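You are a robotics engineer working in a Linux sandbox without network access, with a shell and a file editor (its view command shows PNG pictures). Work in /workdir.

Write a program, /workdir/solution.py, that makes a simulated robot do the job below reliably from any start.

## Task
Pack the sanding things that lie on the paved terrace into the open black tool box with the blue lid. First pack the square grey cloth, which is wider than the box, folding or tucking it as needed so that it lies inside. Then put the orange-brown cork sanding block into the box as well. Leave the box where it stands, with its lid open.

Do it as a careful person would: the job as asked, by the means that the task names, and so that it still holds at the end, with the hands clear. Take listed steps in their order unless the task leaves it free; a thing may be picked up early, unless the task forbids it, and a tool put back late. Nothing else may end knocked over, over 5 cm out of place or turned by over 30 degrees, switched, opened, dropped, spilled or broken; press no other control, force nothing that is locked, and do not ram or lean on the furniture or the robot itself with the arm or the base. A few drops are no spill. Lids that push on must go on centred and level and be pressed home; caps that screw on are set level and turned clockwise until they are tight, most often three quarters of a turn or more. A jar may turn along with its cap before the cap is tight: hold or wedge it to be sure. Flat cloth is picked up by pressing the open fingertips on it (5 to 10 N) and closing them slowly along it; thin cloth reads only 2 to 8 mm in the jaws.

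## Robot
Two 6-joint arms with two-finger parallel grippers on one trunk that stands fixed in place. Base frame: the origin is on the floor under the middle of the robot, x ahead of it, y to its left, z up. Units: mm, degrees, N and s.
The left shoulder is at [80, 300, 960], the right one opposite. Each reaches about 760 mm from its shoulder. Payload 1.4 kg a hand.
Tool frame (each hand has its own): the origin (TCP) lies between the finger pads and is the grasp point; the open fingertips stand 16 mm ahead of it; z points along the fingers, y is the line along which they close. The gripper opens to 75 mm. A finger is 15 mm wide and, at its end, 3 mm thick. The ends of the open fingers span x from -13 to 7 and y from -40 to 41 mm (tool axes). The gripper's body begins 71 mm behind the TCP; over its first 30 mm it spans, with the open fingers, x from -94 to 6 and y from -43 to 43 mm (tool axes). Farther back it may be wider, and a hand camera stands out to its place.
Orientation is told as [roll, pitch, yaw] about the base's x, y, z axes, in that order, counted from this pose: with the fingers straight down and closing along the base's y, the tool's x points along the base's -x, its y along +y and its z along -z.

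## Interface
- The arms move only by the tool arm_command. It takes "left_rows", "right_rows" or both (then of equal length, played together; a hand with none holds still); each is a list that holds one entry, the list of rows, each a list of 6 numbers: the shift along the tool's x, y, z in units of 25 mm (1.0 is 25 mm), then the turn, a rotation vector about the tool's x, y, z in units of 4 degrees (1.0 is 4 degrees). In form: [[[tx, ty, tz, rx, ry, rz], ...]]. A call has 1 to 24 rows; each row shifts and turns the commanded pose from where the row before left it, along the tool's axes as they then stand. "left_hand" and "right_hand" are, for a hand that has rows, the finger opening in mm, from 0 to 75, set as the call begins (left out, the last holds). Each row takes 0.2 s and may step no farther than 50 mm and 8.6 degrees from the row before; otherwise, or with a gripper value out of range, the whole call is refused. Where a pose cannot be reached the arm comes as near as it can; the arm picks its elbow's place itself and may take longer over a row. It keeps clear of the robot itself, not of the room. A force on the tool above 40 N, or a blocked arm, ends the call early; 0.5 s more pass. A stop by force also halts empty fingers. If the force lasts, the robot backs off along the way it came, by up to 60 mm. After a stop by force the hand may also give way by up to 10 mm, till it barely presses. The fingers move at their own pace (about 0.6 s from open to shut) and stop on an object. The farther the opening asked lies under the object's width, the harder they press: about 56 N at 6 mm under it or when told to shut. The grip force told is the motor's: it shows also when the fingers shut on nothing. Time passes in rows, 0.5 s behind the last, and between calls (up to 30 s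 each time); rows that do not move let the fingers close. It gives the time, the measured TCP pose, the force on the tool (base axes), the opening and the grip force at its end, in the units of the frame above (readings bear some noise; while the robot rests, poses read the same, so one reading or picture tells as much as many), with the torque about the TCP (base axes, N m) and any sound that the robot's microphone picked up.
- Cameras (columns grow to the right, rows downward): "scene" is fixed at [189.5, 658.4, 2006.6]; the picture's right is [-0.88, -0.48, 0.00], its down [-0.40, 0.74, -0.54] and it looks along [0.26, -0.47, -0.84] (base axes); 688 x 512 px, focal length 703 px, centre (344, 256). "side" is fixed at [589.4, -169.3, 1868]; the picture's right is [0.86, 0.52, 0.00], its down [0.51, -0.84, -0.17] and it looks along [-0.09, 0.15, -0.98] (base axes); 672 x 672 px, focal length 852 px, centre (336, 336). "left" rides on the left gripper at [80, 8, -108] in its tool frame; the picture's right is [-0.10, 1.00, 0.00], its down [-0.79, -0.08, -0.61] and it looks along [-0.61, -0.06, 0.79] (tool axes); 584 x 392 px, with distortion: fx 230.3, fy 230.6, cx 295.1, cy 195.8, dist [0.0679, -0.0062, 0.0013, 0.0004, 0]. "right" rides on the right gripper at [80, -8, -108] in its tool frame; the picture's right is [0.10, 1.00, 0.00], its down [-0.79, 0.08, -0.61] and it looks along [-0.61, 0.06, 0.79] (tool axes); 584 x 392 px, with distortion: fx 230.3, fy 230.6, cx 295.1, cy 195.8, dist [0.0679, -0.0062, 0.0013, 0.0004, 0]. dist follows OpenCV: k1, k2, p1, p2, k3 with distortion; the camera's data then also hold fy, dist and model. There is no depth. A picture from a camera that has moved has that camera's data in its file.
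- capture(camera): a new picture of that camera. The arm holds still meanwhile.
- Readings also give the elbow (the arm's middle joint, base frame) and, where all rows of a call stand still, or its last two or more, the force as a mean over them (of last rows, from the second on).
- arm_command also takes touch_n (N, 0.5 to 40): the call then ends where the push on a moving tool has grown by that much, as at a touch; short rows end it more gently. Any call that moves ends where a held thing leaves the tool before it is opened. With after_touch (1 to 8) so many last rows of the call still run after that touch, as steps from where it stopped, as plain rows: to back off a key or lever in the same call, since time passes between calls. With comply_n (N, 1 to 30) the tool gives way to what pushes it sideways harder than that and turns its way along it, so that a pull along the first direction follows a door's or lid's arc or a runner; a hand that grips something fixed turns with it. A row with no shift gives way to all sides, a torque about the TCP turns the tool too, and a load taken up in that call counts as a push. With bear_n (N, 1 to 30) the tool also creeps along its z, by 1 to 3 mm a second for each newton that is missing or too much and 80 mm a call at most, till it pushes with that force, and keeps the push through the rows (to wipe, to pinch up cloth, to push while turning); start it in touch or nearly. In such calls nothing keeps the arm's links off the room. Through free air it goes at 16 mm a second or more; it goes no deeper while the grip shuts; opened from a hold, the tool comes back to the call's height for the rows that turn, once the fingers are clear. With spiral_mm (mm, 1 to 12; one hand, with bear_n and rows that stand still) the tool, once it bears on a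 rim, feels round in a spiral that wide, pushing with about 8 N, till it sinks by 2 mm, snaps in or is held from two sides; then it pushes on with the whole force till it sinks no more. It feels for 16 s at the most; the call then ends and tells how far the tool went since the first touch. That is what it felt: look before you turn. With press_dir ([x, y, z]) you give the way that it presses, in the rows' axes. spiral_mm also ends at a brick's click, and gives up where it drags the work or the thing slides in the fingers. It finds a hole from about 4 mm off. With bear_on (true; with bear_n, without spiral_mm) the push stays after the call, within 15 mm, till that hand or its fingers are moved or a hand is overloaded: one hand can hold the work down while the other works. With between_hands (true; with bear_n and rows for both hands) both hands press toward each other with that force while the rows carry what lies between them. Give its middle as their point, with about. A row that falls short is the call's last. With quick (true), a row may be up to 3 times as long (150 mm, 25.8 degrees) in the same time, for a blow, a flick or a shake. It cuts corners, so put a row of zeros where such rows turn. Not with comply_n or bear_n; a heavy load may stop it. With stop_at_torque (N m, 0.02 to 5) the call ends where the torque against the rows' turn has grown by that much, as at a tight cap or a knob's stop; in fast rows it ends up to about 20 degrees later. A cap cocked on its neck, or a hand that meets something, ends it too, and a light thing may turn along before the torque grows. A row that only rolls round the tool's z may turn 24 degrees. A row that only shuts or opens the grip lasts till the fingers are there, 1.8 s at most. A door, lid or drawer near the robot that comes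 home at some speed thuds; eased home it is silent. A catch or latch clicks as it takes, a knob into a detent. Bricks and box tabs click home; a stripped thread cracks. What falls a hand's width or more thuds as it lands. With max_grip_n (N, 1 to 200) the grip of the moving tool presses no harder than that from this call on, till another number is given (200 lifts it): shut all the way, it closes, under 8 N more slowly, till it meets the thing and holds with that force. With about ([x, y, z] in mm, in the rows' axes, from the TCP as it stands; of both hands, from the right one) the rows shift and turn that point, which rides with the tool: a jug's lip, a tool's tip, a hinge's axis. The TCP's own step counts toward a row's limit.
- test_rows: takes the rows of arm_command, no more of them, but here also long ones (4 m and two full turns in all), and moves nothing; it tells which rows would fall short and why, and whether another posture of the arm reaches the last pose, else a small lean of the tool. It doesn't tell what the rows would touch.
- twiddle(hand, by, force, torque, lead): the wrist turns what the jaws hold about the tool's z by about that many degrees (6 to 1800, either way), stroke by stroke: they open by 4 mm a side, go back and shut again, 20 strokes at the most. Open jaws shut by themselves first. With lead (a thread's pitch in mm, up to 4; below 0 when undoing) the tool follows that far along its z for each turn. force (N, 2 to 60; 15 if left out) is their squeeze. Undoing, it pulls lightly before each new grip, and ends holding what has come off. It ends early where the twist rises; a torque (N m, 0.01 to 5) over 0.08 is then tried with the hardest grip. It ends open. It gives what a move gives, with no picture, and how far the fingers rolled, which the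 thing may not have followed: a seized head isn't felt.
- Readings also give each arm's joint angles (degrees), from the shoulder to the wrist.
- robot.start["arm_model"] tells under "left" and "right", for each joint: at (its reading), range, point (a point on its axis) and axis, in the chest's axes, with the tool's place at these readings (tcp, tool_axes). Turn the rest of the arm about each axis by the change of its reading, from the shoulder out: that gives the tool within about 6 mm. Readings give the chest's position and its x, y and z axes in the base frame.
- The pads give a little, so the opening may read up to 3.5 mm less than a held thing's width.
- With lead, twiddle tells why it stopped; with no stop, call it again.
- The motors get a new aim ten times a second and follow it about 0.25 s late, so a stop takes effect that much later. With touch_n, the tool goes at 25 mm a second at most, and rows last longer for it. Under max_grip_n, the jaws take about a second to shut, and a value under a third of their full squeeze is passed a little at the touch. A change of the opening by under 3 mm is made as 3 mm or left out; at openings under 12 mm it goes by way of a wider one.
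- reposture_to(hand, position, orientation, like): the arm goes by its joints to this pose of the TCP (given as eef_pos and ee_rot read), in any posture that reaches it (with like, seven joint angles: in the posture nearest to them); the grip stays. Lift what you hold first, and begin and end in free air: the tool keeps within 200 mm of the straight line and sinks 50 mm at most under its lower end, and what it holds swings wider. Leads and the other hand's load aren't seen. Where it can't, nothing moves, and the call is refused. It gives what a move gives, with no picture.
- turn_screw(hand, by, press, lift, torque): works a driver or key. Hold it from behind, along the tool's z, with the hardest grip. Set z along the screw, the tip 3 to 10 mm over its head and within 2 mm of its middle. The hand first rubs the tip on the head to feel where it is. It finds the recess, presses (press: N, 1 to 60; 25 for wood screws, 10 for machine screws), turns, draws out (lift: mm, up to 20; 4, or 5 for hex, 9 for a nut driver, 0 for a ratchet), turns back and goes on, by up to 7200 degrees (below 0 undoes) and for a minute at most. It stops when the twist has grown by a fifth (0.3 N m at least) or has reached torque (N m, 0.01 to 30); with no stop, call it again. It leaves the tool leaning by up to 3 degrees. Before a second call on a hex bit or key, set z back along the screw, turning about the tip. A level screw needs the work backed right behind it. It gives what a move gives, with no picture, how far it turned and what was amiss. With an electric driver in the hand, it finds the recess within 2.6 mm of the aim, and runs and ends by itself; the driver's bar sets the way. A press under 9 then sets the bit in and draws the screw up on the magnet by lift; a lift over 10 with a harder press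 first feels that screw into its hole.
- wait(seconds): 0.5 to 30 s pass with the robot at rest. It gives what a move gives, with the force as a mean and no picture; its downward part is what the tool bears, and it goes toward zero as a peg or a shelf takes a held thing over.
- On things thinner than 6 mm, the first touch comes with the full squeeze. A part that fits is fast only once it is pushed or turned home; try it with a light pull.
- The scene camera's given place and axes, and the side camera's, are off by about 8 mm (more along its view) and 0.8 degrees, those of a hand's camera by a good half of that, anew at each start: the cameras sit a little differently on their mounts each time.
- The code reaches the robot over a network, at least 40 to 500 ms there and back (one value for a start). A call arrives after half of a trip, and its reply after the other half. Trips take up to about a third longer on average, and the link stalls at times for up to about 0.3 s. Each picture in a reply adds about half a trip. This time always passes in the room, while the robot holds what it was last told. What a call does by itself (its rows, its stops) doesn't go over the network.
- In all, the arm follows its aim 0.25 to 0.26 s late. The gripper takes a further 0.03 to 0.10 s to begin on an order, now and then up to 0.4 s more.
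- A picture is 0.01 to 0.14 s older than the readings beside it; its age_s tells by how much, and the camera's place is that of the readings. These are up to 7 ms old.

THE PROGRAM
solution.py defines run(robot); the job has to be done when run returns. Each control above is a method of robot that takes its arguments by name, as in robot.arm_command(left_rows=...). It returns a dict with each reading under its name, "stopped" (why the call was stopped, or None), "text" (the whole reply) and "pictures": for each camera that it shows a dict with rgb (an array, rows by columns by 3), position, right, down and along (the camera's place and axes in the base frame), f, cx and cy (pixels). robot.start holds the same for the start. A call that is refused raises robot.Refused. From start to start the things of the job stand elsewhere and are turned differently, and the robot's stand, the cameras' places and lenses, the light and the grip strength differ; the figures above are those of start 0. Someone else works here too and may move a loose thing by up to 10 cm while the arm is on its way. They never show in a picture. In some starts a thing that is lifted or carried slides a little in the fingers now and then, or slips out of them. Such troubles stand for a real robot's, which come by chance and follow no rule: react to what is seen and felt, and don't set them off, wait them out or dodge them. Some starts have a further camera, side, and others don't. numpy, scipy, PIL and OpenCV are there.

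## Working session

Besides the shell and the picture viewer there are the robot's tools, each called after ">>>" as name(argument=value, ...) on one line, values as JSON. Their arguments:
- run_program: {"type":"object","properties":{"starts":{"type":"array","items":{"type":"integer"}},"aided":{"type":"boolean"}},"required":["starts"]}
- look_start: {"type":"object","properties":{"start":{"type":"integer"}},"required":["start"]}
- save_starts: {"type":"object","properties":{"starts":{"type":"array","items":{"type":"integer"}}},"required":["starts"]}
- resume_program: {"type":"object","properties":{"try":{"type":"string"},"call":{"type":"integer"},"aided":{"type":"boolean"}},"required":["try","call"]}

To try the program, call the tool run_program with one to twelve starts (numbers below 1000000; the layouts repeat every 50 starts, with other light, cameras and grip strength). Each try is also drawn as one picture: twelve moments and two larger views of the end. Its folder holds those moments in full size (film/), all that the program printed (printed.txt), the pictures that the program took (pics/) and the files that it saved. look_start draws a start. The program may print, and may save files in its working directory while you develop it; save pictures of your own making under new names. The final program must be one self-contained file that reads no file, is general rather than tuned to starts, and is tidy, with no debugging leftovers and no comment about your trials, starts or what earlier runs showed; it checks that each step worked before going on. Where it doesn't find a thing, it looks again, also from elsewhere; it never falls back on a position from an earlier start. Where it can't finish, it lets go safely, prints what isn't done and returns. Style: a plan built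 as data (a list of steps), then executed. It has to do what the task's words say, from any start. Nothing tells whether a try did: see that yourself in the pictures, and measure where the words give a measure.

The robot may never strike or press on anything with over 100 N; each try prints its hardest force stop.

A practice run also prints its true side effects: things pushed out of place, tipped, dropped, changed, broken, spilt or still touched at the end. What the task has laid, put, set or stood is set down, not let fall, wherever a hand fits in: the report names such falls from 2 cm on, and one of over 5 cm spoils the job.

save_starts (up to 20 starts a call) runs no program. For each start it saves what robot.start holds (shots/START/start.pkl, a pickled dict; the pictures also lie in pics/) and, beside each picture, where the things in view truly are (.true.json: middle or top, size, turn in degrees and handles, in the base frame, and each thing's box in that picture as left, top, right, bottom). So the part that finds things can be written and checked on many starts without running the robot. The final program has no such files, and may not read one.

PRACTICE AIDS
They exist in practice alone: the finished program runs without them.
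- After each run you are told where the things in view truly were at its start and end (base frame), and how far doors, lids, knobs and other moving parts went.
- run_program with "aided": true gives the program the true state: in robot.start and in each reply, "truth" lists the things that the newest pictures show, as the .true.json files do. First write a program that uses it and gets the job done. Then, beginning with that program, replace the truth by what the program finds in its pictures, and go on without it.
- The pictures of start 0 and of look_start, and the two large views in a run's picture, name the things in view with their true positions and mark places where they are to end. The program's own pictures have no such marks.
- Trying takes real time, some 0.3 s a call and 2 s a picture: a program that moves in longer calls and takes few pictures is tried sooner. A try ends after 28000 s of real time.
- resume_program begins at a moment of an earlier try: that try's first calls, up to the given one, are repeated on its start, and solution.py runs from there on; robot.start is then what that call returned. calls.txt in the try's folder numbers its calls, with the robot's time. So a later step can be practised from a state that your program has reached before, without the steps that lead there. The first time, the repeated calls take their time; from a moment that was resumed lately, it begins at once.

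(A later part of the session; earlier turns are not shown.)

```bash
cd /workdir && cat src/a_geometry.py src/b_kinematics.py src/c_pictures.py
```

```text
"""Pack the grey cloth, then the cork sanding block, into the open tool box.

Lengths are in mm and angles in radians, in the base frame unless said otherwise.
"""
import copy
from collections import namedtuple
from contextlib import suppress

import cv2
import numpy as np
from scipy import ndimage
from scipy.optimize import least_squares, minimize
from scipy.spatial import ConvexHull
from scipy.spatial.transform import Rotation

DEG = np.pi / 180
UP = np.array([0.0, 0.0, 1.0])
STILL = np.zeros(3)
FINGERS_DOWN = np.diag([-1.0, 1.0, -1.0])
RANDOM = np.random.default_rng(0)

TERRACE = 800.0                              # height of the paving
TUB = np.array([200.0, 102.0, 120.0])        # half length, half width, height
TUB_FLOOR = 4.0
HINGE = np.array([0.0, 106.0, 124.0])        # in the box's frame
LID = np.array([201.5, 105.0, 57.0])         # half length, half width, depth
LID_ANGLE = 105 * DEG
BLOCK = np.array([55.0, 31.0, 15.0])         # half sizes
CLOTH_SIDE = 265.0
OPEN = 75.0
FINGERTIP = 16.0                             # ahead of the TCP


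# ---------------------------------------------------------------- geometry

def turn(axis, angle):
    """Rotation matrices about the x (0), y (1) or z (2) axis."""
    angle = np.asarray(angle, float)
    i, j = (axis + 1) % 3, (axis + 2) % 3
    m = np.zeros(angle.shape + (3, 3))
    m[..., axis, axis] = 1
    m[..., i, i] = m[..., j, j] = np.cos(angle)
    m[..., j, i] = np.sin(angle)
    m[..., i, j] = -m[..., j, i]
    return m


def from_rotvec(v):
    return Rotation.from_rotvec(v).as_matrix()


def to_rotvec(m):
    return Rotation.from_matrix(m).as_rotvec()


def norm(v):
    return np.linalg.norm(v, axis=-1)


def unit(v):
    return v / norm(v)[..., None]


def lack(value, wanted):
    """By how much the value falls short, squared."""
    return np.maximum(wanted - value, 0) ** 2


def xyz(x, y, z):
    return np.stack(np.broadcast_arrays(x, y, z), -1).astype(float)


def lattice(xs, ys, zs):
    return xyz(*np.meshgrid(xs, ys, zs)).reshape(-1, 3)


def between(a, b, count):
    """Even steps from a to b, without a, along a new last axis but one."""
    share = np.linspace(0, 1, count + 1)[1:, None]
    return np.asarray(a)[..., None, :] * (1 - share) + np.asarray(b)[..., None, :] * share


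def rounded_rectangle(half_x, half_y, radius, z):
    """The outline of a level rectangle with round corners, anticlockwise."""
    a = (np.arange(4)[:, None] * 90 + np.linspace(0, 90, 5)).ravel() * DEG
    sx, sy = np.repeat([[1, -1, -1, 1], [1, 1, -1, -1]], 5, axis=1)
    return xyz(sx * (half_x - radius) + radius * np.cos(a),
               sy * (half_y - radius) + radius * np.sin(a), z)


def block_corners(half, margin=0.0):
    return lattice(*np.outer(half + margin, [-1, 1])) + UP * half


def cuboid_distance(*beyond):
    """Signed distance to a cuboid, from how far a point lies beyond each pair of faces."""
    outside = np.sqrt(sum(np.maximum(d, 0) ** 2 for d in beyond))
    return outside + np.minimum(np.maximum.reduce(beyond), 0)


def evolve(cost, low, high, first=4000, size=120, rounds=50):
    """Differential evolution; cost rates a whole batch of candidates at once."""
    pool = RANDOM.uniform(low, high, (first, len(low)))
    value = cost(pool)
    keep = np.argsort(value)[:size]
    pool, value = pool[keep], value[keep]
    for _ in range(rounds):
        leader = pool[np.argsort(value)[RANDOM.integers(size // 5, size=size)]]
        a, b = pool[RANDOM.integers(size, size=(2, size))]
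        step = RANDOM.uniform(0.3, 0.9, (size, 1)) * (leader - pool + a - b)
        trial = np.clip(pool + step, low, high)
        trial_value = cost(trial)
        better = trial_value < value
        pool[better], value[better] = trial[better], trial_value[better]
    return pool[np.argmin(value)], value.min()


def evolve_each(cost, ranges, **effort):
    """The best of separate searches, for a cost with several valleys."""
    return min((evolve(cost, *bounds, **effort) for bounds in ranges), key=lambda r: r[1])[0]


def in_workspace(points):
    """Whether these places on the terrace are near enough to be worth a look."""
    x, y = points[..., 0], points[..., 1]
    return (x > 290) & (np.hypot(x - 80, abs(y) - 300) < 720)


class Placed:
    """A thing that stands level; its frame starts under its middle, x along its length."""

    def __init__(self, x, y, yaw, z=TERRACE):
        self.origin, self.yaw, self.axes = np.array([x, y, z], float), yaw, turn(2, yaw)

    def pose(self):
        return np.r_[self.origin[:2], self.yaw]

    def at(self, pose):
        """The same thing at another (x, y, yaw)."""
        other = copy.copy(self)
        Placed.__init__(other, *pose, self.origin[2])
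        return other

    def shift_from(self, other):
        """How far the thing has gone from that place, a turn counted at 100 mm from its middle."""
        return norm(self.origin - other.origin) + 100 * norm(self.axes[0] - other.axes[0])

    def to_base(self, points):
        return np.asarray(points) @ self.axes.T + self.origin

    def to_own(self, points):
        return (points - self.origin) @ self.axes


class Box(Placed):
    """The tool box; the hinge lies on its +y side."""

    LID_TURN = turn(0, -LID_ANGLE)

    def lid_distance(self, points):
        shut = (self.to_own(points) - HINGE) @ self.LID_TURN + HINGE * [0, 1, 0]
        x, y, z = np.moveaxis(shut, -1, 0).astype(np.float32)
        half_x, half_y, depth = LID.tolist()
        outline = cuboid_distance(abs(x) - half_x + 16, abs(y + 1) - half_y + 15) - 16
        shell = cuboid_distance(outline + 0.06 * z, abs(z - depth / 2) - depth / 2)
        latches = cuboid_distance(abs(x) - 145, abs(y + half_y) - 8, abs(z) - 25)
        handle = cuboid_distance(abs(x) - 90, abs(y) - 20, abs(z - depth) - 28)
        return np.minimum.reduce([shell, latches, handle])

    def wall_distance(self, points):
        x, y, z = np.moveaxis(self.to_own(points), -1, 0).astype(np.float32)
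        half_x, half_y, height = TUB.tolist()
        from_wall = abs(cuboid_distance(abs(x) - half_x + 12, abs(y) - half_y + 12) - 9) - 3
        return cuboid_distance(from_wall, z - height)

    def distance(self, points):
        return np.minimum(self.lid_distance(points), self.wall_distance(points))

    def depth_within(self, points):
        """How far inside the walls the points lie, seen from above."""
        return (TUB[:2] - abs(self.to_own(points)[..., :2])).min(-1)


# ---------------------------------------------------------------- the arm's shape

HOME = np.array([0, 27, 93, 60, 0, 0]) * DEG


def balls(centres, radius):
    return np.c_[centres, np.broadcast_to(radius, len(centres))]


def hand_balls(opening, camera_y=0.0):
    """Balls (x, y, z, radius) in the tool frame that cover a hand and its camera."""
    half = opening / 2
    both = np.array([-1, 1])
    stalk = np.linspace(0.1, 0.85, 8)
    return np.vstack([
        balls(lattice([-8, 2], both * (half - 1), [11]), 6),
        balls(lattice([-16, 0], both * (half + 2), [-10]), 10),
        balls(lattice([-34, -3], both * (half + 6), [-33]), 14),
        balls(lattice([-85, -59, -32, -6], both * max(half + 11, 30), [-62]), 15),
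        balls(lattice([-81, -44, -7], [-30, 30], [-79]), 16),
        balls(lattice([-80], [0], [-98]), 19),
        balls(lattice([-44], [0], [-110, -140, -170]), 32),
        balls(xyz(104 * stalk - 15, camera_y * stalk, -122), 8),
        balls(lattice([89], [camera_y], [-120]), 19)])


def finger_pieces(opening, side):
    """Corners, in the tool frame, of a finger's tip and of its root."""
    cuts = [lattice([back, 6.4], side * (opening / 2 + np.array([0, thickness])), [z])
            for back, thickness, z in ((-6, 2.6, FINGERTIP), (-29, 8.1, -15), (-70, 26, -55),
                                       (-95, 26, -72))]
    return [np.vstack(cuts[:2]), np.vstack(cuts[1:])]


def hand_pieces(opening):
    """The convex pieces that a hand's camera sees of its hand."""
    body = lattice([-100, 8], [-45, 45], [-68, -125])
    return finger_pieces(opening, -1) + finger_pieces(opening, 1) + [body]


class Kinematics:
    """One arm. A posture is (azimuth, shoulder, elbow, wrist pitch, wrist bend, roll), as read.

    error holds what the motors don't tell: six joint offsets, three joints' sag and a shift.
    """

    def __init__(self, model, chest):
        point, at = np.array(model["point"]) + chest, np.array(model["at"]) * DEG
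        tool = np.array(model["tool_axes"]).T
        wrist = point[6] + tool[:, 2] * ((point[5] - point[6]) @ tool[:, 2])
        self.base = np.r_[point[0, :2], point[1, 2]]
        self.offset, self.upper, self.fore, self.neck = norm(
            np.diff([self.base, point[1], point[3], point[4], wrist], axis=0))
        self.wrist_in_tool = (wrist - model["tcp"] - chest) @ tool
        self.crank = at[1] + at[3] - np.arccos((point[4] - point[3])[2] / self.fore)
        self.low = np.array([-110, -40, 31, -80, -78, -113]) * DEG
        self.high = np.array([110, 108, 160, 81, 78, 113]) * DEG
        self.error = np.zeros(12)
        self.home_slopes = (self.pose(HOME + 1e-4 * np.eye(6))[0] - self.pose(HOME)[0]) / 1e-4

    def corrected(self, error):
        """The arm with these errors. At home, joint offsets turn the hand but hardly shift it."""
        other = copy.copy(self)
        other.error, other.base = error, self.base + error[9:] - 0.9 * error[:6] @ self.home_slopes
        return other

    def bias(self, q):
        """By how much the joints truly stand beyond their readings."""
        levers = np.sin(np.cumsum(q[..., 1:4], -1)) * [0.5, 0.5, 0.4]
        loads = levers @ [[1.3, 0, 0], [0.9, 2, 0], [0.4, 1, 2.5]]
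        return self.error[:6] + (loads * self.error[6:9]) @ np.eye(6)[1:4]

    def chain(self, q):
        """Elbow, both ends of the cranked forearm, wrist motor, TCP and tool axes."""
        azimuth, shoulder, elbow, pitch, bend, roll = np.moveaxis(q + self.bias(q), -1, 0)

        def link(from_up):
            return xyz(np.sin(from_up) * np.cos(azimuth), np.sin(from_up) * np.sin(azimuth),
                       np.cos(from_up))

        total = shoulder + elbow + pitch
        a = self.base + self.offset * link(np.pi / 2) + self.upper * link(shoulder)
        b = a + self.fore * np.sin(self.crank) * link(shoulder + elbow - np.pi / 2)
        c = a + self.fore * link(shoulder + elbow - self.crank)
        wrist = c + self.neck * link(total)
        axes = (turn(2, azimuth) @ turn(1, total - np.pi) @ turn(0, bend) @ turn(2, roll)
                @ FINGERS_DOWN)
        motor = wrist + 64 * link(total - np.pi / 2)
        return a, b, c, motor, wrist - axes @ self.wrist_in_tool, axes

    def pose(self, q):
        return self.chain(q)[-2:]

    def solve(self, tcp, axes):
        """Postures for these poses, and roughly by how many mm each is out of reach."""
        wrist = tcp + axes @ self.wrist_in_tool - self.base
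        azimuth = np.arctan2(wrist[..., 1], wrist[..., 0])
        m = turn(2, -azimuth) @ axes @ FINGERS_DOWN
        total = np.pi + np.arctan2(m[..., 0, 2], m[..., 2, 2])
        bend = -np.arcsin(np.clip(m[..., 1, 2], -1, 1))
        roll = np.arctan2(m[..., 1, 0], m[..., 1, 1])
        out = norm(wrist[..., :2]) - self.offset - self.neck * np.sin(total)
        rise = wrist[..., 2] - self.neck * np.cos(total)
        span = np.hypot(out, rise)
        fold = np.arccos(np.clip((span ** 2 - self.upper ** 2 - self.fore ** 2)
                                 / (2 * self.upper * self.fore), -1, 1))
        shoulder = np.arctan2(out, rise) - np.arctan2(self.fore * np.sin(fold),
                                                      self.upper + self.fore * np.cos(fold))
        elbow = fold + self.crank
        q = np.stack([azimuth, shoulder, elbow, total - shoulder - elbow, bend, roll], -1)
        q = q - self.bias(q - self.bias(q))
        beyond = abs(q - np.clip(q, self.low, self.high)) @ [200, 200, 60, 200, 200, 200]
        return q, beyond + np.maximum(span - self.upper - self.fore, 0)

    def leaning(self, tcp, tilt, bend, roll):
        """Tool axes that lean outward and sideways, as seen from the shoulder."""
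        way = tcp - self.base
        return (turn(2, np.arctan2(way[..., 1], way[..., 0])) @ turn(1, -tilt) @ turn(0, bend)
                @ turn(2, roll) @ FINGERS_DOWN)

    def body(self, q, hand):
        """Centres and radii of balls that cover the arm and these balls of its hand."""
        a, b, c, motor, tcp, axes = self.chain(q)
        arm = [a + (self.base - a) * t for t in np.linspace(0, 0.8, 6)]
        arm += [b + (c - b) * t for t in np.linspace(0.1, 1, 9)] + [motor]
        radii = [50] + [40] * 5 + [44] + [41] * 8 + [45]
        carried = tcp[..., None, :] + hand[:, :3] @ np.swapaxes(axes, -1, -2)
        return np.concatenate([np.stack(arm, -2), carried], -2), np.r_[radii, hand[:, 3]]


# ---------------------------------------------------------------- pictures

def ramp(value, zero, one):
    return np.clip((value - zero) / (one - zero), 0, 1)


def blur(image, sigma):
    return cv2.GaussianBlur(np.asarray(image, np.float32), (0, 0), sigma)


def grow(mask, pixels):
    disc = cv2.getStructuringElement(cv2.MORPH_ELLIPSE, (2 * pixels + 1,) * 2)
    return cv2.dilate(mask.astype(np.uint8), disc) > 0


def sample(image, pixels):
    """The image's values at these pixels; 0 outside it."""
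    grid = pixels.reshape(-1, pixels.shape[-2], 2).astype(np.float32)
    values = cv2.remap(np.asarray(image, np.float32), grid, None, cv2.INTER_LINEAR)
    return values.reshape(pixels.shape[:-1] + image.shape[2:])


def patches(mask, least):
    """The mask's connected parts of at least that many pixels, largest first."""
    labels, _ = ndimage.label(mask)
    sizes = np.bincount(labels.ravel())
    return [labels == i for i in np.argsort(-sizes) if i and sizes[i] >= least]


class Solid:
    """A convex shape, for its outline in a picture and for what it hides."""

    def __init__(self, corners, spacing=8.0):
        hull = ConvexHull(corners)
        self.corners = corners[hull.vertices]
        self.faces = np.unique(hull.equations.round(4), axis=0)
        marks = []
        for i, triangle in enumerate(hull.simplices):
            for k, j in enumerate(hull.neighbors[i]):
                sides = hull.equations[[i, j], :3]
                if j < i or sides[0] @ sides[1] > 0.9999:
                    continue
                a, b = corners[np.delete(triangle, k)]
                count = int(norm(b - a) / spacing + 0.5)
                marks += [[a + (b - a) * (n + 0.5) / count, (b - a) / norm(b - a), *sides]
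                          for n in range(count)]
        self.marks = np.array(marks)

    def outline(self, eye):
        """Points on the outline seen from the eye, and the way outward from each."""
        point, along, one, other = np.moveaxis(self.marks, 1, 0)
        on = ((eye - point) * one).sum(1) * ((eye - point) * other).sum(1) < 0
        out = np.cross(along, eye - point)
        out *= (np.sign((out * (one + other)).sum(1)) / norm(out))[:, None]
        return point[on], out[on]

    def hides(self, eye, points):
        start = eye @ self.faces[:, :3].T + self.faces[:, 3]
        rate = (points - eye) @ self.faces[:, :3].T + 1e-9
        enter = np.where(rate < 0, -start / rate, 0).max(-1)
        leave = np.where(rate > 0, -start / rate, 1).min(-1)
        return np.maximum(enter, 0) < np.minimum(leave, 0.99)


TUB_SHAPE = Solid(np.vstack([rounded_rectangle(*(TUB[:2] - 4.5), 11, 2),
                             rounded_rectangle(*TUB[:2], 11, TUB[2])]))
LID_SHAPE = Solid((np.vstack([rounded_rectangle(*(LID[:2] - inset), 16 - inset, HINGE[2] + z)
                              for inset, z in ((0, 2), (2.5, LID[2] - 13), (6, LID[2] - 4),
                                               (15, LID[2]))])
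                   - HINGE) @ Box.LID_TURN.T + HINGE)


class View:
    """One picture with its camera; free marks the pixels that the robot does not cover."""

    def __init__(self, picture):
        self.rgb = np.asarray(picture["rgb"], np.float32)
        self.eye = np.array(picture["position"], float)
        self.axes = np.array([picture[k] for k in ("right", "down", "along")], float).T
        self.focal = np.array([picture["f"], picture.get("fy", picture["f"])])
        self.centre = np.array([picture["cx"], picture["cy"]]) - 0.5
        self.distortion = np.array(picture.get("dist", np.zeros(5)), float)
        self.free = np.ones(self.rgb.shape[:2], bool)
        pixels = np.dstack(np.indices(self.free.shape)[::-1])
        flat = cv2.undistortPoints((pixels.reshape(-1, 1, 2) - self.centre) / self.focal, np.eye(3),
                                   self.distortion)
        self.straight = np.float32(flat * self.focal + self.centre).reshape(pixels.shape)
        self.shade = np.log(self.rgb.mean(2) + 8)
        red, green, blue = np.moveaxis(np.log(blur(self.rgb, 0.7) + 8), 2, 0)
        self.tint = np.dstack([red - blue, green - (red + blue) / 2])
        grey = norm(self.tint * [1, 3]) < 0.35
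        black = grey & (self.shade < np.percentile(self.shade[grey], 25))
        cast = np.median(self.tint[black], 0)
        bleach = np.interp(np.exp(red) - 8, [160, 225, 246, 255], [1, 0.9, 0.8, 0.66])
        self.orange = self.tint[..., 0] / bleach - 0.75 * cast[0]
        self.tint -= cast
        self.blueness = ramp(-self.tint[..., 0], 0.1, 0.55)
        self.blue = grow(~grow(self.blueness < 0.4, 6), 6)
        self.corkness = self.like_cork(0.56)
        self.dark = self.shade < np.percentile(self.shade, 75) - 0.3

    def like_cork(self, tone):
        """How much each pixel has the colour of cork that looks this orange, from 0 to 1."""
        return ramp(self.orange / tone, 0.59, 0.84) * (abs(self.tint[..., 1] - 0.07) < 0.11)

    def lens(self, local):
        """Pixels of points given in the camera's own axes."""
        ahead = np.maximum(local[..., 2], 1e-3 + norm(local[..., :2]) / 2.2)
        x, y = local[..., 0] / ahead, local[..., 1] / ahead
        k1, k2, p1, p2, k3 = self.distortion
        r = x * x + y * y
        gain = 1 + r * (k1 + r * (k2 + r * k3))
        return self.centre + self.focal * np.stack(
            [x * gain + 2 * p1 * x * y + p2 * (r + 2 * x * x),
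             y * gain + 2 * p2 * x * y + p1 * (r + 2 * y * y)], -1)

    def project(self, points):
        return self.lens((points - self.eye) @ self.axes)

    def on_level(self, pixel, z):
        """Where the ray through this pixel meets that height."""
        straight = sample(self.straight, np.array([pixel]))[0]
        ray = self.axes @ np.r_[(straight - self.centre) / self.focal, 1]
        return self.eye + ray * (z - self.eye[2]) / min(ray[2], -1e-3)

    def paint(self, corners):
        """The pixels that a convex shape covers."""
        local, near = (corners - self.eye) @ self.axes, 8.0
        front, back = local[local[:, 2] > near], local[local[:, 2] <= near, None]
        cuts = back + (front - back) * (near - back[..., 2:]) / (front - back)[..., 2:]
        local, mask = np.vstack([front, *cuts]), np.zeros(self.free.shape, np.uint8)
        if len(local):
            pixels = self.centre + self.focal * local[:, :2] / local[:, 2:]
            cv2.fillConvexPoly(mask, cv2.convexHull(np.int32(np.round(pixels * 8))), 1, shift=3)
        if self.distortion.any():
            mask = cv2.remap(mask, self.straight, None, cv2.INTER_NEAREST)
        return mask > 0

    def blank_balls(self, centres, radii):
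        mask = self.free.astype(np.uint8)
        sizes = radii * self.focal[0] / norm(centres - self.eye)
        for (u, v), size in zip(self.project(centres), sizes):
            cv2.circle(mask, (int(u), int(v)), int(size), 0, -1)
        self.free = mask > 0

    def moved(self, fix):
        """The same picture with the camera shifted and turned (a rotation vector)."""
        view = copy.copy(self)
        view.eye, view.axes = self.eye + fix[:3], from_rotvec(fix[3:]) @ self.axes
        return view

    def into(self, origin, axes):
        """The same picture with the camera given in another frame."""
        view = copy.copy(self)
        view.eye, view.axes = (self.eye - origin) @ axes, axes.T @ self.axes
        return view

    def out_of(self, origin, axes):
        return self.into(-origin @ axes, axes.T)

    def seen_by(self, thing):
        return self.into(thing.origin, thing.axes)

    def find_edges(self, feature, points, outward, reach, least):
        """Where the feature falls off near these outline points: point, pixel, normal."""
        pixel = self.project(points)
        across = np.cross(outward, points - self.eye)
        tangent = self.project(points + across / norm(across)[:, None]) - pixel
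        normal = tangent[:, ::-1] * [1, -1] / (norm(tangent)[:, None] + 1e-9)
        normal *= np.sign(((self.project(points + outward) - pixel) * normal).sum(1))[:, None]
        if not len(points):
            return points, pixel, normal
        steps, rows = np.arange(-reach - 3, reach + 3.1, 0.5), np.arange(len(points))
        line = pixel[:, None] + steps[:, None] * normal[:, None]

        def slope(image, sigma):
            return ndimage.gaussian_filter1d(sample(image, line), sigma, 1, 1, mode="nearest")

        usable = ndimage.minimum_filter1d(sample(self.free, line), 9, mode="constant") > 0.99
        fall = -5 * slope(feature, 2.0) * usable * usable[:, [len(steps) // 2]]
        best = np.argmax(fall * np.exp(-0.5 * (steps / reach) ** 2), 1)
        good = fall[rows, best] > least
        change = norm(slope(self.rgb, 1.4))
        best = np.argmax((change * (abs(steps - steps[best, None]) <= 2))[:, 1:-1], 1) + 1
        before, peak, after = (change[rows, best + k] for k in (-1, 0, 1))
        good &= (peak > before) & (peak > after)
        offset = steps[best] + 0.25 * (after - before) / (abs(2 * peak - before - after) + 1e-6)
        return points[good], (pixel + offset[:, None] * normal)[good], normal[good]


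def edge_misfit(view, points, pixels, normals):
    return ((view.project(points) - pixels) * normals).sum(1)
```

```bash
cd /workdir && cat src/d_looks.py src/e_cloth.py
```

```text
# ---------------------------------------------------------------- rigid things in pictures

class Look:
    """How a rigid thing shows in a picture. Views are given in the thing's own frame."""

    reaches = (14, 9, 5, 3)                      # pixels within which edges are sought

    def first_guess(self, view, cover):
        return np.zeros(6)

    def register(self, view, cover):
        """Corrects the camera's pose, known with this covariance, until the outline fits.

        Returns the correction and its covariance, or None where the outline isn't there.
        """
        fix, prior = self.first_guess(view, cover), np.linalg.inv(cover)
        for reach in self.reaches:
            edges = self.edges(view.moved(fix), reach)
            for _ in range(4):
                misfit = edge_misfit(view.moved(fix), *edges)
                slopes = np.array([edge_misfit(view.moved(fix + step), *edges) - misfit
                                   for step in 1e-4 * np.eye(6)]) / 1e-4
                weighted = slopes / (reach ** 2 + 9 * misfit ** 2)
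                weight = prior + weighted @ slopes.T
                fix = fix - np.linalg.solve(weight, weighted @ misfit + prior @ fix)
        if (abs(misfit) < 1.5).sum() < max(30, 0.6 * len(misfit)) or fix @ prior @ fix > 60:
            return None
        return fix, np.linalg.inv(weight)

    def fit(self, view, thing):
        """Shifts and turns a level thing until it fits: by areas, then by edges."""
        pose = thing.pose()
        simplex = pose + np.vstack([np.zeros(3), np.diag([20, 20, 0.12])])
        pose = minimize(lambda p: -self.match(view.seen_by(thing.at(p))), pose,
                        method="Nelder-Mead", options={"initial_simplex": simplex, "maxfev": 70}).x
        for reach in (8, 4):
            edges = self.edges(view.seen_by(thing.at(pose)), reach)
            if len(edges[0]) > 20:
                pose = least_squares(lambda p: edge_misfit(view.seen_by(thing.at(p)), *edges), pose,
                                     loss="cauchy", f_scale=reach / 3, x_scale=[1, 1, 0.005]).x
        return thing.at(pose)


class FingerLook(Look):
    """The dark tips of the open fingers."""

    tips = [Solid(finger_pieces(OPEN, side)[0], 2.5) for side in (-1, 1)]

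    def edges(self, view, reach):
        points, outward = (np.vstack(part) for part in
                           zip(*(tip.outline(view.eye) for tip in self.tips)))
        keep = points[:, 2] > -13
        return view.find_edges(-view.shade, points[keep], outward[keep], reach, 0.15)


class BoxLook(Look):
    """The blue lid and the black tub."""

    reaches = (30, 20, 12, 7, 4, 3)

    def edges(self, view, reach):
        found = []
        for shape, other, feature in ((LID_SHAPE, TUB_SHAPE, view.blueness),
                                      (TUB_SHAPE, LID_SHAPE, -view.shade)):
            points, outward = shape.outline(view.eye)
            beyond = view.eye + 3 * (points + 6 * outward - view.eye)
            keep = ~other.hides(view.eye, beyond if shape is TUB_SHAPE else points)
            keep &= points[:, 2] > 10
            found.append(view.find_edges(feature, points[keep], outward[keep], reach, 0.2))
        return [np.concatenate(part) for part in zip(*found)]

    def match(self, view):
        """How well blue and black lie where they should, up to 1."""
        lid = view.paint(LID_SHAPE.corners)
        tub = view.paint(TUB_SHAPE.corners) & ~lid & view.free
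        wrong = ((lid & ~view.blue & view.free).sum() + (view.blue & ~lid).sum()
                 + 0.5 * (tub & ~view.dark).sum())
        right = (lid & view.blue).sum() + 0.1 * (tub & view.dark).sum()
        return right / (right + wrong + 1)

    def first_guess(self, view, cover):
        if np.trace(cover[3:, 3:]) < (2 * DEG) ** 2:
            return np.zeros(6)
        simplex = np.vstack([np.zeros(3), 0.08 * np.eye(3)])
        swing = minimize(lambda w: -self.match(view.moved(np.r_[0, 0, 0, w])), simplex[0],
                         method="Nelder-Mead", options={"initial_simplex": simplex, "maxfev": 60}).x
        return np.r_[0, 0, 0, swing]

    def find(self, view, known=None):
        """The box as this camera, given in the base frame, sees it; or None."""
        if known and self.match(view.seen_by(known)) > 0.75:
            return self.fit(view, known)
        guesses, lid_middle = [], LID_SHAPE.corners.mean(0)
        for patch in patches(view.blue, 1500)[:2]:
            seen = view.on_level(ndimage.center_of_mass(patch)[::-1], TERRACE + lid_middle[2])
            ring = [Box(*(seen - turn(2, yaw) @ lid_middle)[:2], yaw)
                    for yaw in np.arange(0, 360, 8) * DEG]
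            scores = np.array([self.match(view.seen_by(box)) for box in ring])
            peaks = scores >= ndimage.maximum_filter1d(scores, 5, mode="wrap")
            guesses += [self.fit(view, ring[i]) for i in np.argsort(-scores * peaks)[:3]]
        return best_of(guesses, lambda box: self.match(view.seen_by(box)), 0.5)


class BlockLook(Look):
    """The cork block, lying so that it has these half sizes."""

    def __init__(self, half):
        self.half = half
        self.shape = Solid(np.vstack([rounded_rectangle(*half[:2], 3, z)
                                      for z in (0, 2 * half[2])]), 3.0)

    def edges(self, view, reach):
        return view.find_edges(view.corkness, *self.shape.outline(view.eye), reach, 0.25)

    def match(self, view, margin=16):
        """How well the cork colour fills the outline and ends there, up to 1."""
        inner = view.paint(self.shape.corners) & view.free
        around = view.paint(block_corners(self.half, margin)) & view.free & ~inner
        return view.corkness[inner].sum() / (inner.sum() + view.corkness[around].sum() + 30)

    def credit(self, view):
        """The match, but less for what is half hidden or is part of a larger brown thing."""
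        whole = ConvexHull(view.project(self.shape.corners)).volume
        shown = (view.paint(self.shape.corners) & view.free).sum() / whole
        return self.match(view, 70) * np.sqrt(ramp(shown, 0, 0.8))


FINGER_LOOK, BOX_LOOK = FingerLook(), BoxLook()
BLOCK_LOOKS = [BlockLook(BLOCK[order]) for order in ([0, 1, 2], [0, 2, 1], [1, 2, 0])]


class Block(Placed):
    def __init__(self, x, y, yaw, z, look):
        super().__init__(x, y, yaw, z)
        self.look, self.half = look, look.half


def best_of(candidates, score, least):
    best = max(candidates, key=score, default=None)
    return best if best and score(best) > least else None


def behind_box(view, box, within=False):
    """The view without what the box hides of the terrace, or of its own inside."""
    own, view = view.seen_by(box), copy.copy(view)
    shown = own.paint(rounded_rectangle(*TUB[:2], 11, TUB[2])) if within else ~own.paint(
        TUB_SHAPE.corners)
    view.free = view.free & shown & ~own.paint(LID_SHAPE.corners)
    return view


def block_in_box(view, box):
    cork = (blur(view.corkness, 1.0) > 0.6) & behind_box(view, box, within=True).free
    return cork.sum() * (norm(view.eye - box.origin) / view.focal[0]) ** 2 > 800


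def find_block(view, box):
    """The block as this camera sees it, on the terrace or in the box; or None."""
    rated, cork = [], blur(view.corkness, 1.5)
    for patch in patches(cork > 0.75, 150) + patches(cork > 0.25, 300):
        pixel, tone = ndimage.center_of_mass(patch)[::-1], np.median(view.orange[patch])
        within = box.depth_within(view.on_level(pixel, TERRACE + TUB[2])) > 0
        level = TERRACE + TUB_FLOOR * within
        if not in_workspace(view.on_level(pixel, level)) or not 0.4 < tone < 0.9:
            continue
        shown = behind_box(view, box, within)
        shown.corkness = view.like_cork(min(tone, 0.6))
        for look, odds in zip(BLOCK_LOOKS, (0, -0.12, -0.12)):
            x, y, _ = view.on_level(pixel, level + look.half[2])
            ring = [Block(x, y, yaw, level, look) for yaw in np.arange(0, 180, 15) * DEG]
            guess = best_of(ring, lambda block: look.match(shown.seen_by(block)), 0.2)
            if guess:
                block = look.fit(shown, guess)
                rated.append((look.credit(shown.seen_by(block)) + odds, block))
    find_block.dbg = rated  #DBG
    best = best_of(rated, lambda entry: entry[0], 0.55)


# ---------------------------------------------------------------- the cloth in pictures

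CELL = 4.0
CELLS = xyz(*np.meshgrid(np.arange(200, 960, CELL), np.arange(-900, 900, CELL)), TERRACE + 5)
BOX_CELLS = xyz(*np.meshgrid(np.arange(-192, 193, CELL), np.arange(-96, 97, CELL)), 35)
RIM_CORNERS = (TUB + [[-13, -13, -6], [-3, -3, 2], [9, 9, -6]])[:, None] * xyz(
    [1, -1, -1, 1, 1], [1, 1, -1, -1, 1], 1)
RIM_CELLS = between(RIM_CORNERS[:, :4], RIM_CORNERS[:, 1:], 40)[:, :, 1:-2].reshape(3, -1, 3)

# Where to pinch the cloth, how far beside that would do, and the way across the rim if it's on it.
Cloth = namedtuple("Cloth", "origin leeway across", defaults=[np.zeros(3)])


def lightness(view):
    """The shade of each pixel against that of the lit paving."""
    return view.shade - np.percentile(view.shade[view.free], 85)


def cloth_colour(view):
    """How much each pixel has the cloth's cool, light grey, from 0 to 1."""
    warmth, green = np.moveaxis(blur(view.tint, 1.5), 2, 0)
    light = lightness(view)
    warmth = warmth - np.median(warmth[view.free & (light > -0.12)]) / 2
    return (ramp(warmth, -0.04, -0.07) * ramp(warmth, -0.22, -0.18) * ramp(abs(green), 0.04, 0.025)
            * ramp(light, -1.3, -1.0))


def mosaic(views, cells, shown, feature):
    """A map over the cells of feature(view, pixels), averaged over the views that show them."""
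    total, weights = 0, 1e-6
    for view in views:
        pixels, rays = view.project(cells), view.eye - cells
        weight = sample(shown(view), pixels) * rays[..., 2] * 400 / norm(rays) ** 2
        if weight.sum() > 20:
            total, weights = total + weight * feature(view, pixels), weights + weight
    return total / weights * np.ones(cells.shape[:2])


def on_terrace(views, box, cells, feature):
    return mosaic(views, cells, lambda view: ~grow(~behind_box(view, box).free, 3), feature)


def flat_cloth_scores(views, box):
    """For each of the CELLS, how well a smooth grey square lies around it, up to 1."""

    def smooth_grey(view, pixels):
        shade = sample(blur(view.shade, 0.9), pixels)
        rough = blur(abs(blur(shade, 0.6) - blur(shade, 1.6)), 1.3)
        return sample(cloth_colour(view), pixels) * (0.6 + 1.4 * ramp(rough, 0.014, 0.007)) - 0.8

    evidence = on_terrace(views, box, CELLS, smooth_grey)
    around = xyz(*np.meshgrid(*[np.arange(-56, 57) * CELL] * 2), 0)
    scores = []
    for yaw in np.arange(0, 90, 10) * DEG:
        beyond = abs(around @ turn(2, yaw)).max(-1) - CLOTH_SIDE / 2
        square = (beyond < -8) - 1.0 * ((beyond > 0) & (beyond < 25))
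        scores.append(cv2.filter2D(evidence, -1, square / (square > 0).sum(),
                                   borderType=cv2.BORDER_CONSTANT))
    return np.max(scores, 0) * in_workspace(CELLS) / 1.56


def heap_scores(views, box):
    """For each of the CELLS, how well a creased grey heap lies around it, up to about 1."""

    def creased_grey(view, pixels):
        colour, shade = sample(cloth_colour(view), pixels), sample(blur(view.shade, 1.5), pixels)
        within = ~grow(~grow(colour * sample(view.free, pixels) > 0.5, 2), 5)
        creases = ramp(abs(blur(shade, 1) - blur(shade, 2)), 0.015, 0.04) * within
        return 1.8 * blur(creases, 10) * ramp(blur(colour, 10), 0.35, 0.6)

    return on_terrace(views, box, CELLS + 20 * UP, creased_grey) * in_workspace(CELLS)


def best_cell(scores, cells=CELLS):
    return cells[scores == scores.max()][0]


def cloth_on_rim(views, box):
    """The cloth where its colour shows on the rim and on both sides of it; or None."""

    def beside_lid(view):
        return view.free & ~view.seen_by(box).paint(LID_SHAPE.corners)

    cells = box.to_base(RIM_CELLS)
    draped = mosaic(views, cells, beside_lid,
                    lambda view, pixels: sample(cloth_colour(view), pixels).min(0))[1]
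    scores = ndimage.gaussian_filter1d(draped, 3, mode="wrap")
    cloth_on_rim.dbg = scores.max(), draped; print('rim', scores.max())  #DBG
    if scores.max() < 0.45:
        return None
    across = np.argmax(abs(best_cell(scores, RIM_CELLS[1]) / TUB)[:2])
    return Cloth(best_cell(scores, cells[1]) + 18 * UP, 1, box.axes[:, across])


def cloth_in_box(views, box):
    """Where something lighter and cooler than the tub lies in it; or None."""

    def inside(view):
        return ~grow(~behind_box(view, box, within=True).free, 6)

    def lighter_grey(view, pixels):
        tub, warmth, shade = inside(view), blur(view.tint[..., 0], 1.5), blur(view.shade, 1)
        return sample(ramp(warmth - np.percentile(warmth[tub], 60), -0.03, -0.06) * ~view.blue
                      * ramp(shade - np.percentile(shade[tub], 40), 0.15, 0.35), pixels)

    cells = box.to_base(BOX_CELLS)
    scores = blur(mosaic(views, cells, inside, lighter_grey), 9)
    print('in box', box.to_own(best_cell(scores, cells)), scores.max())  #DBG
    return best_cell(scores, cells) if scores.max() > 0.25 else None


def cloth_hints(views, box):
    """The places where these views make the cloth likeliest, the likelier first."""
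    maps = flat_cloth_scores(views, box), heap_scores(views, box) / 2
    return [best_cell(scores) for scores in sorted(maps, key=np.max, reverse=True)]


def cloth_on_terrace(view, box):
    """The cloth, spread or in a heap, as this close view shows it; or None."""
    flat, heap = flat_cloth_scores([view], box), heap_scores([view], box)
    print('cloth', best_cell(flat), flat.max(), best_cell(heap), heap.max())  #DBG
    if flat.max() > 0.4:
        return Cloth(best_cell(flat), 90)
    return Cloth(best_cell(heap) + 20 * UP, 30) if heap.max() > 0.4 else None
```

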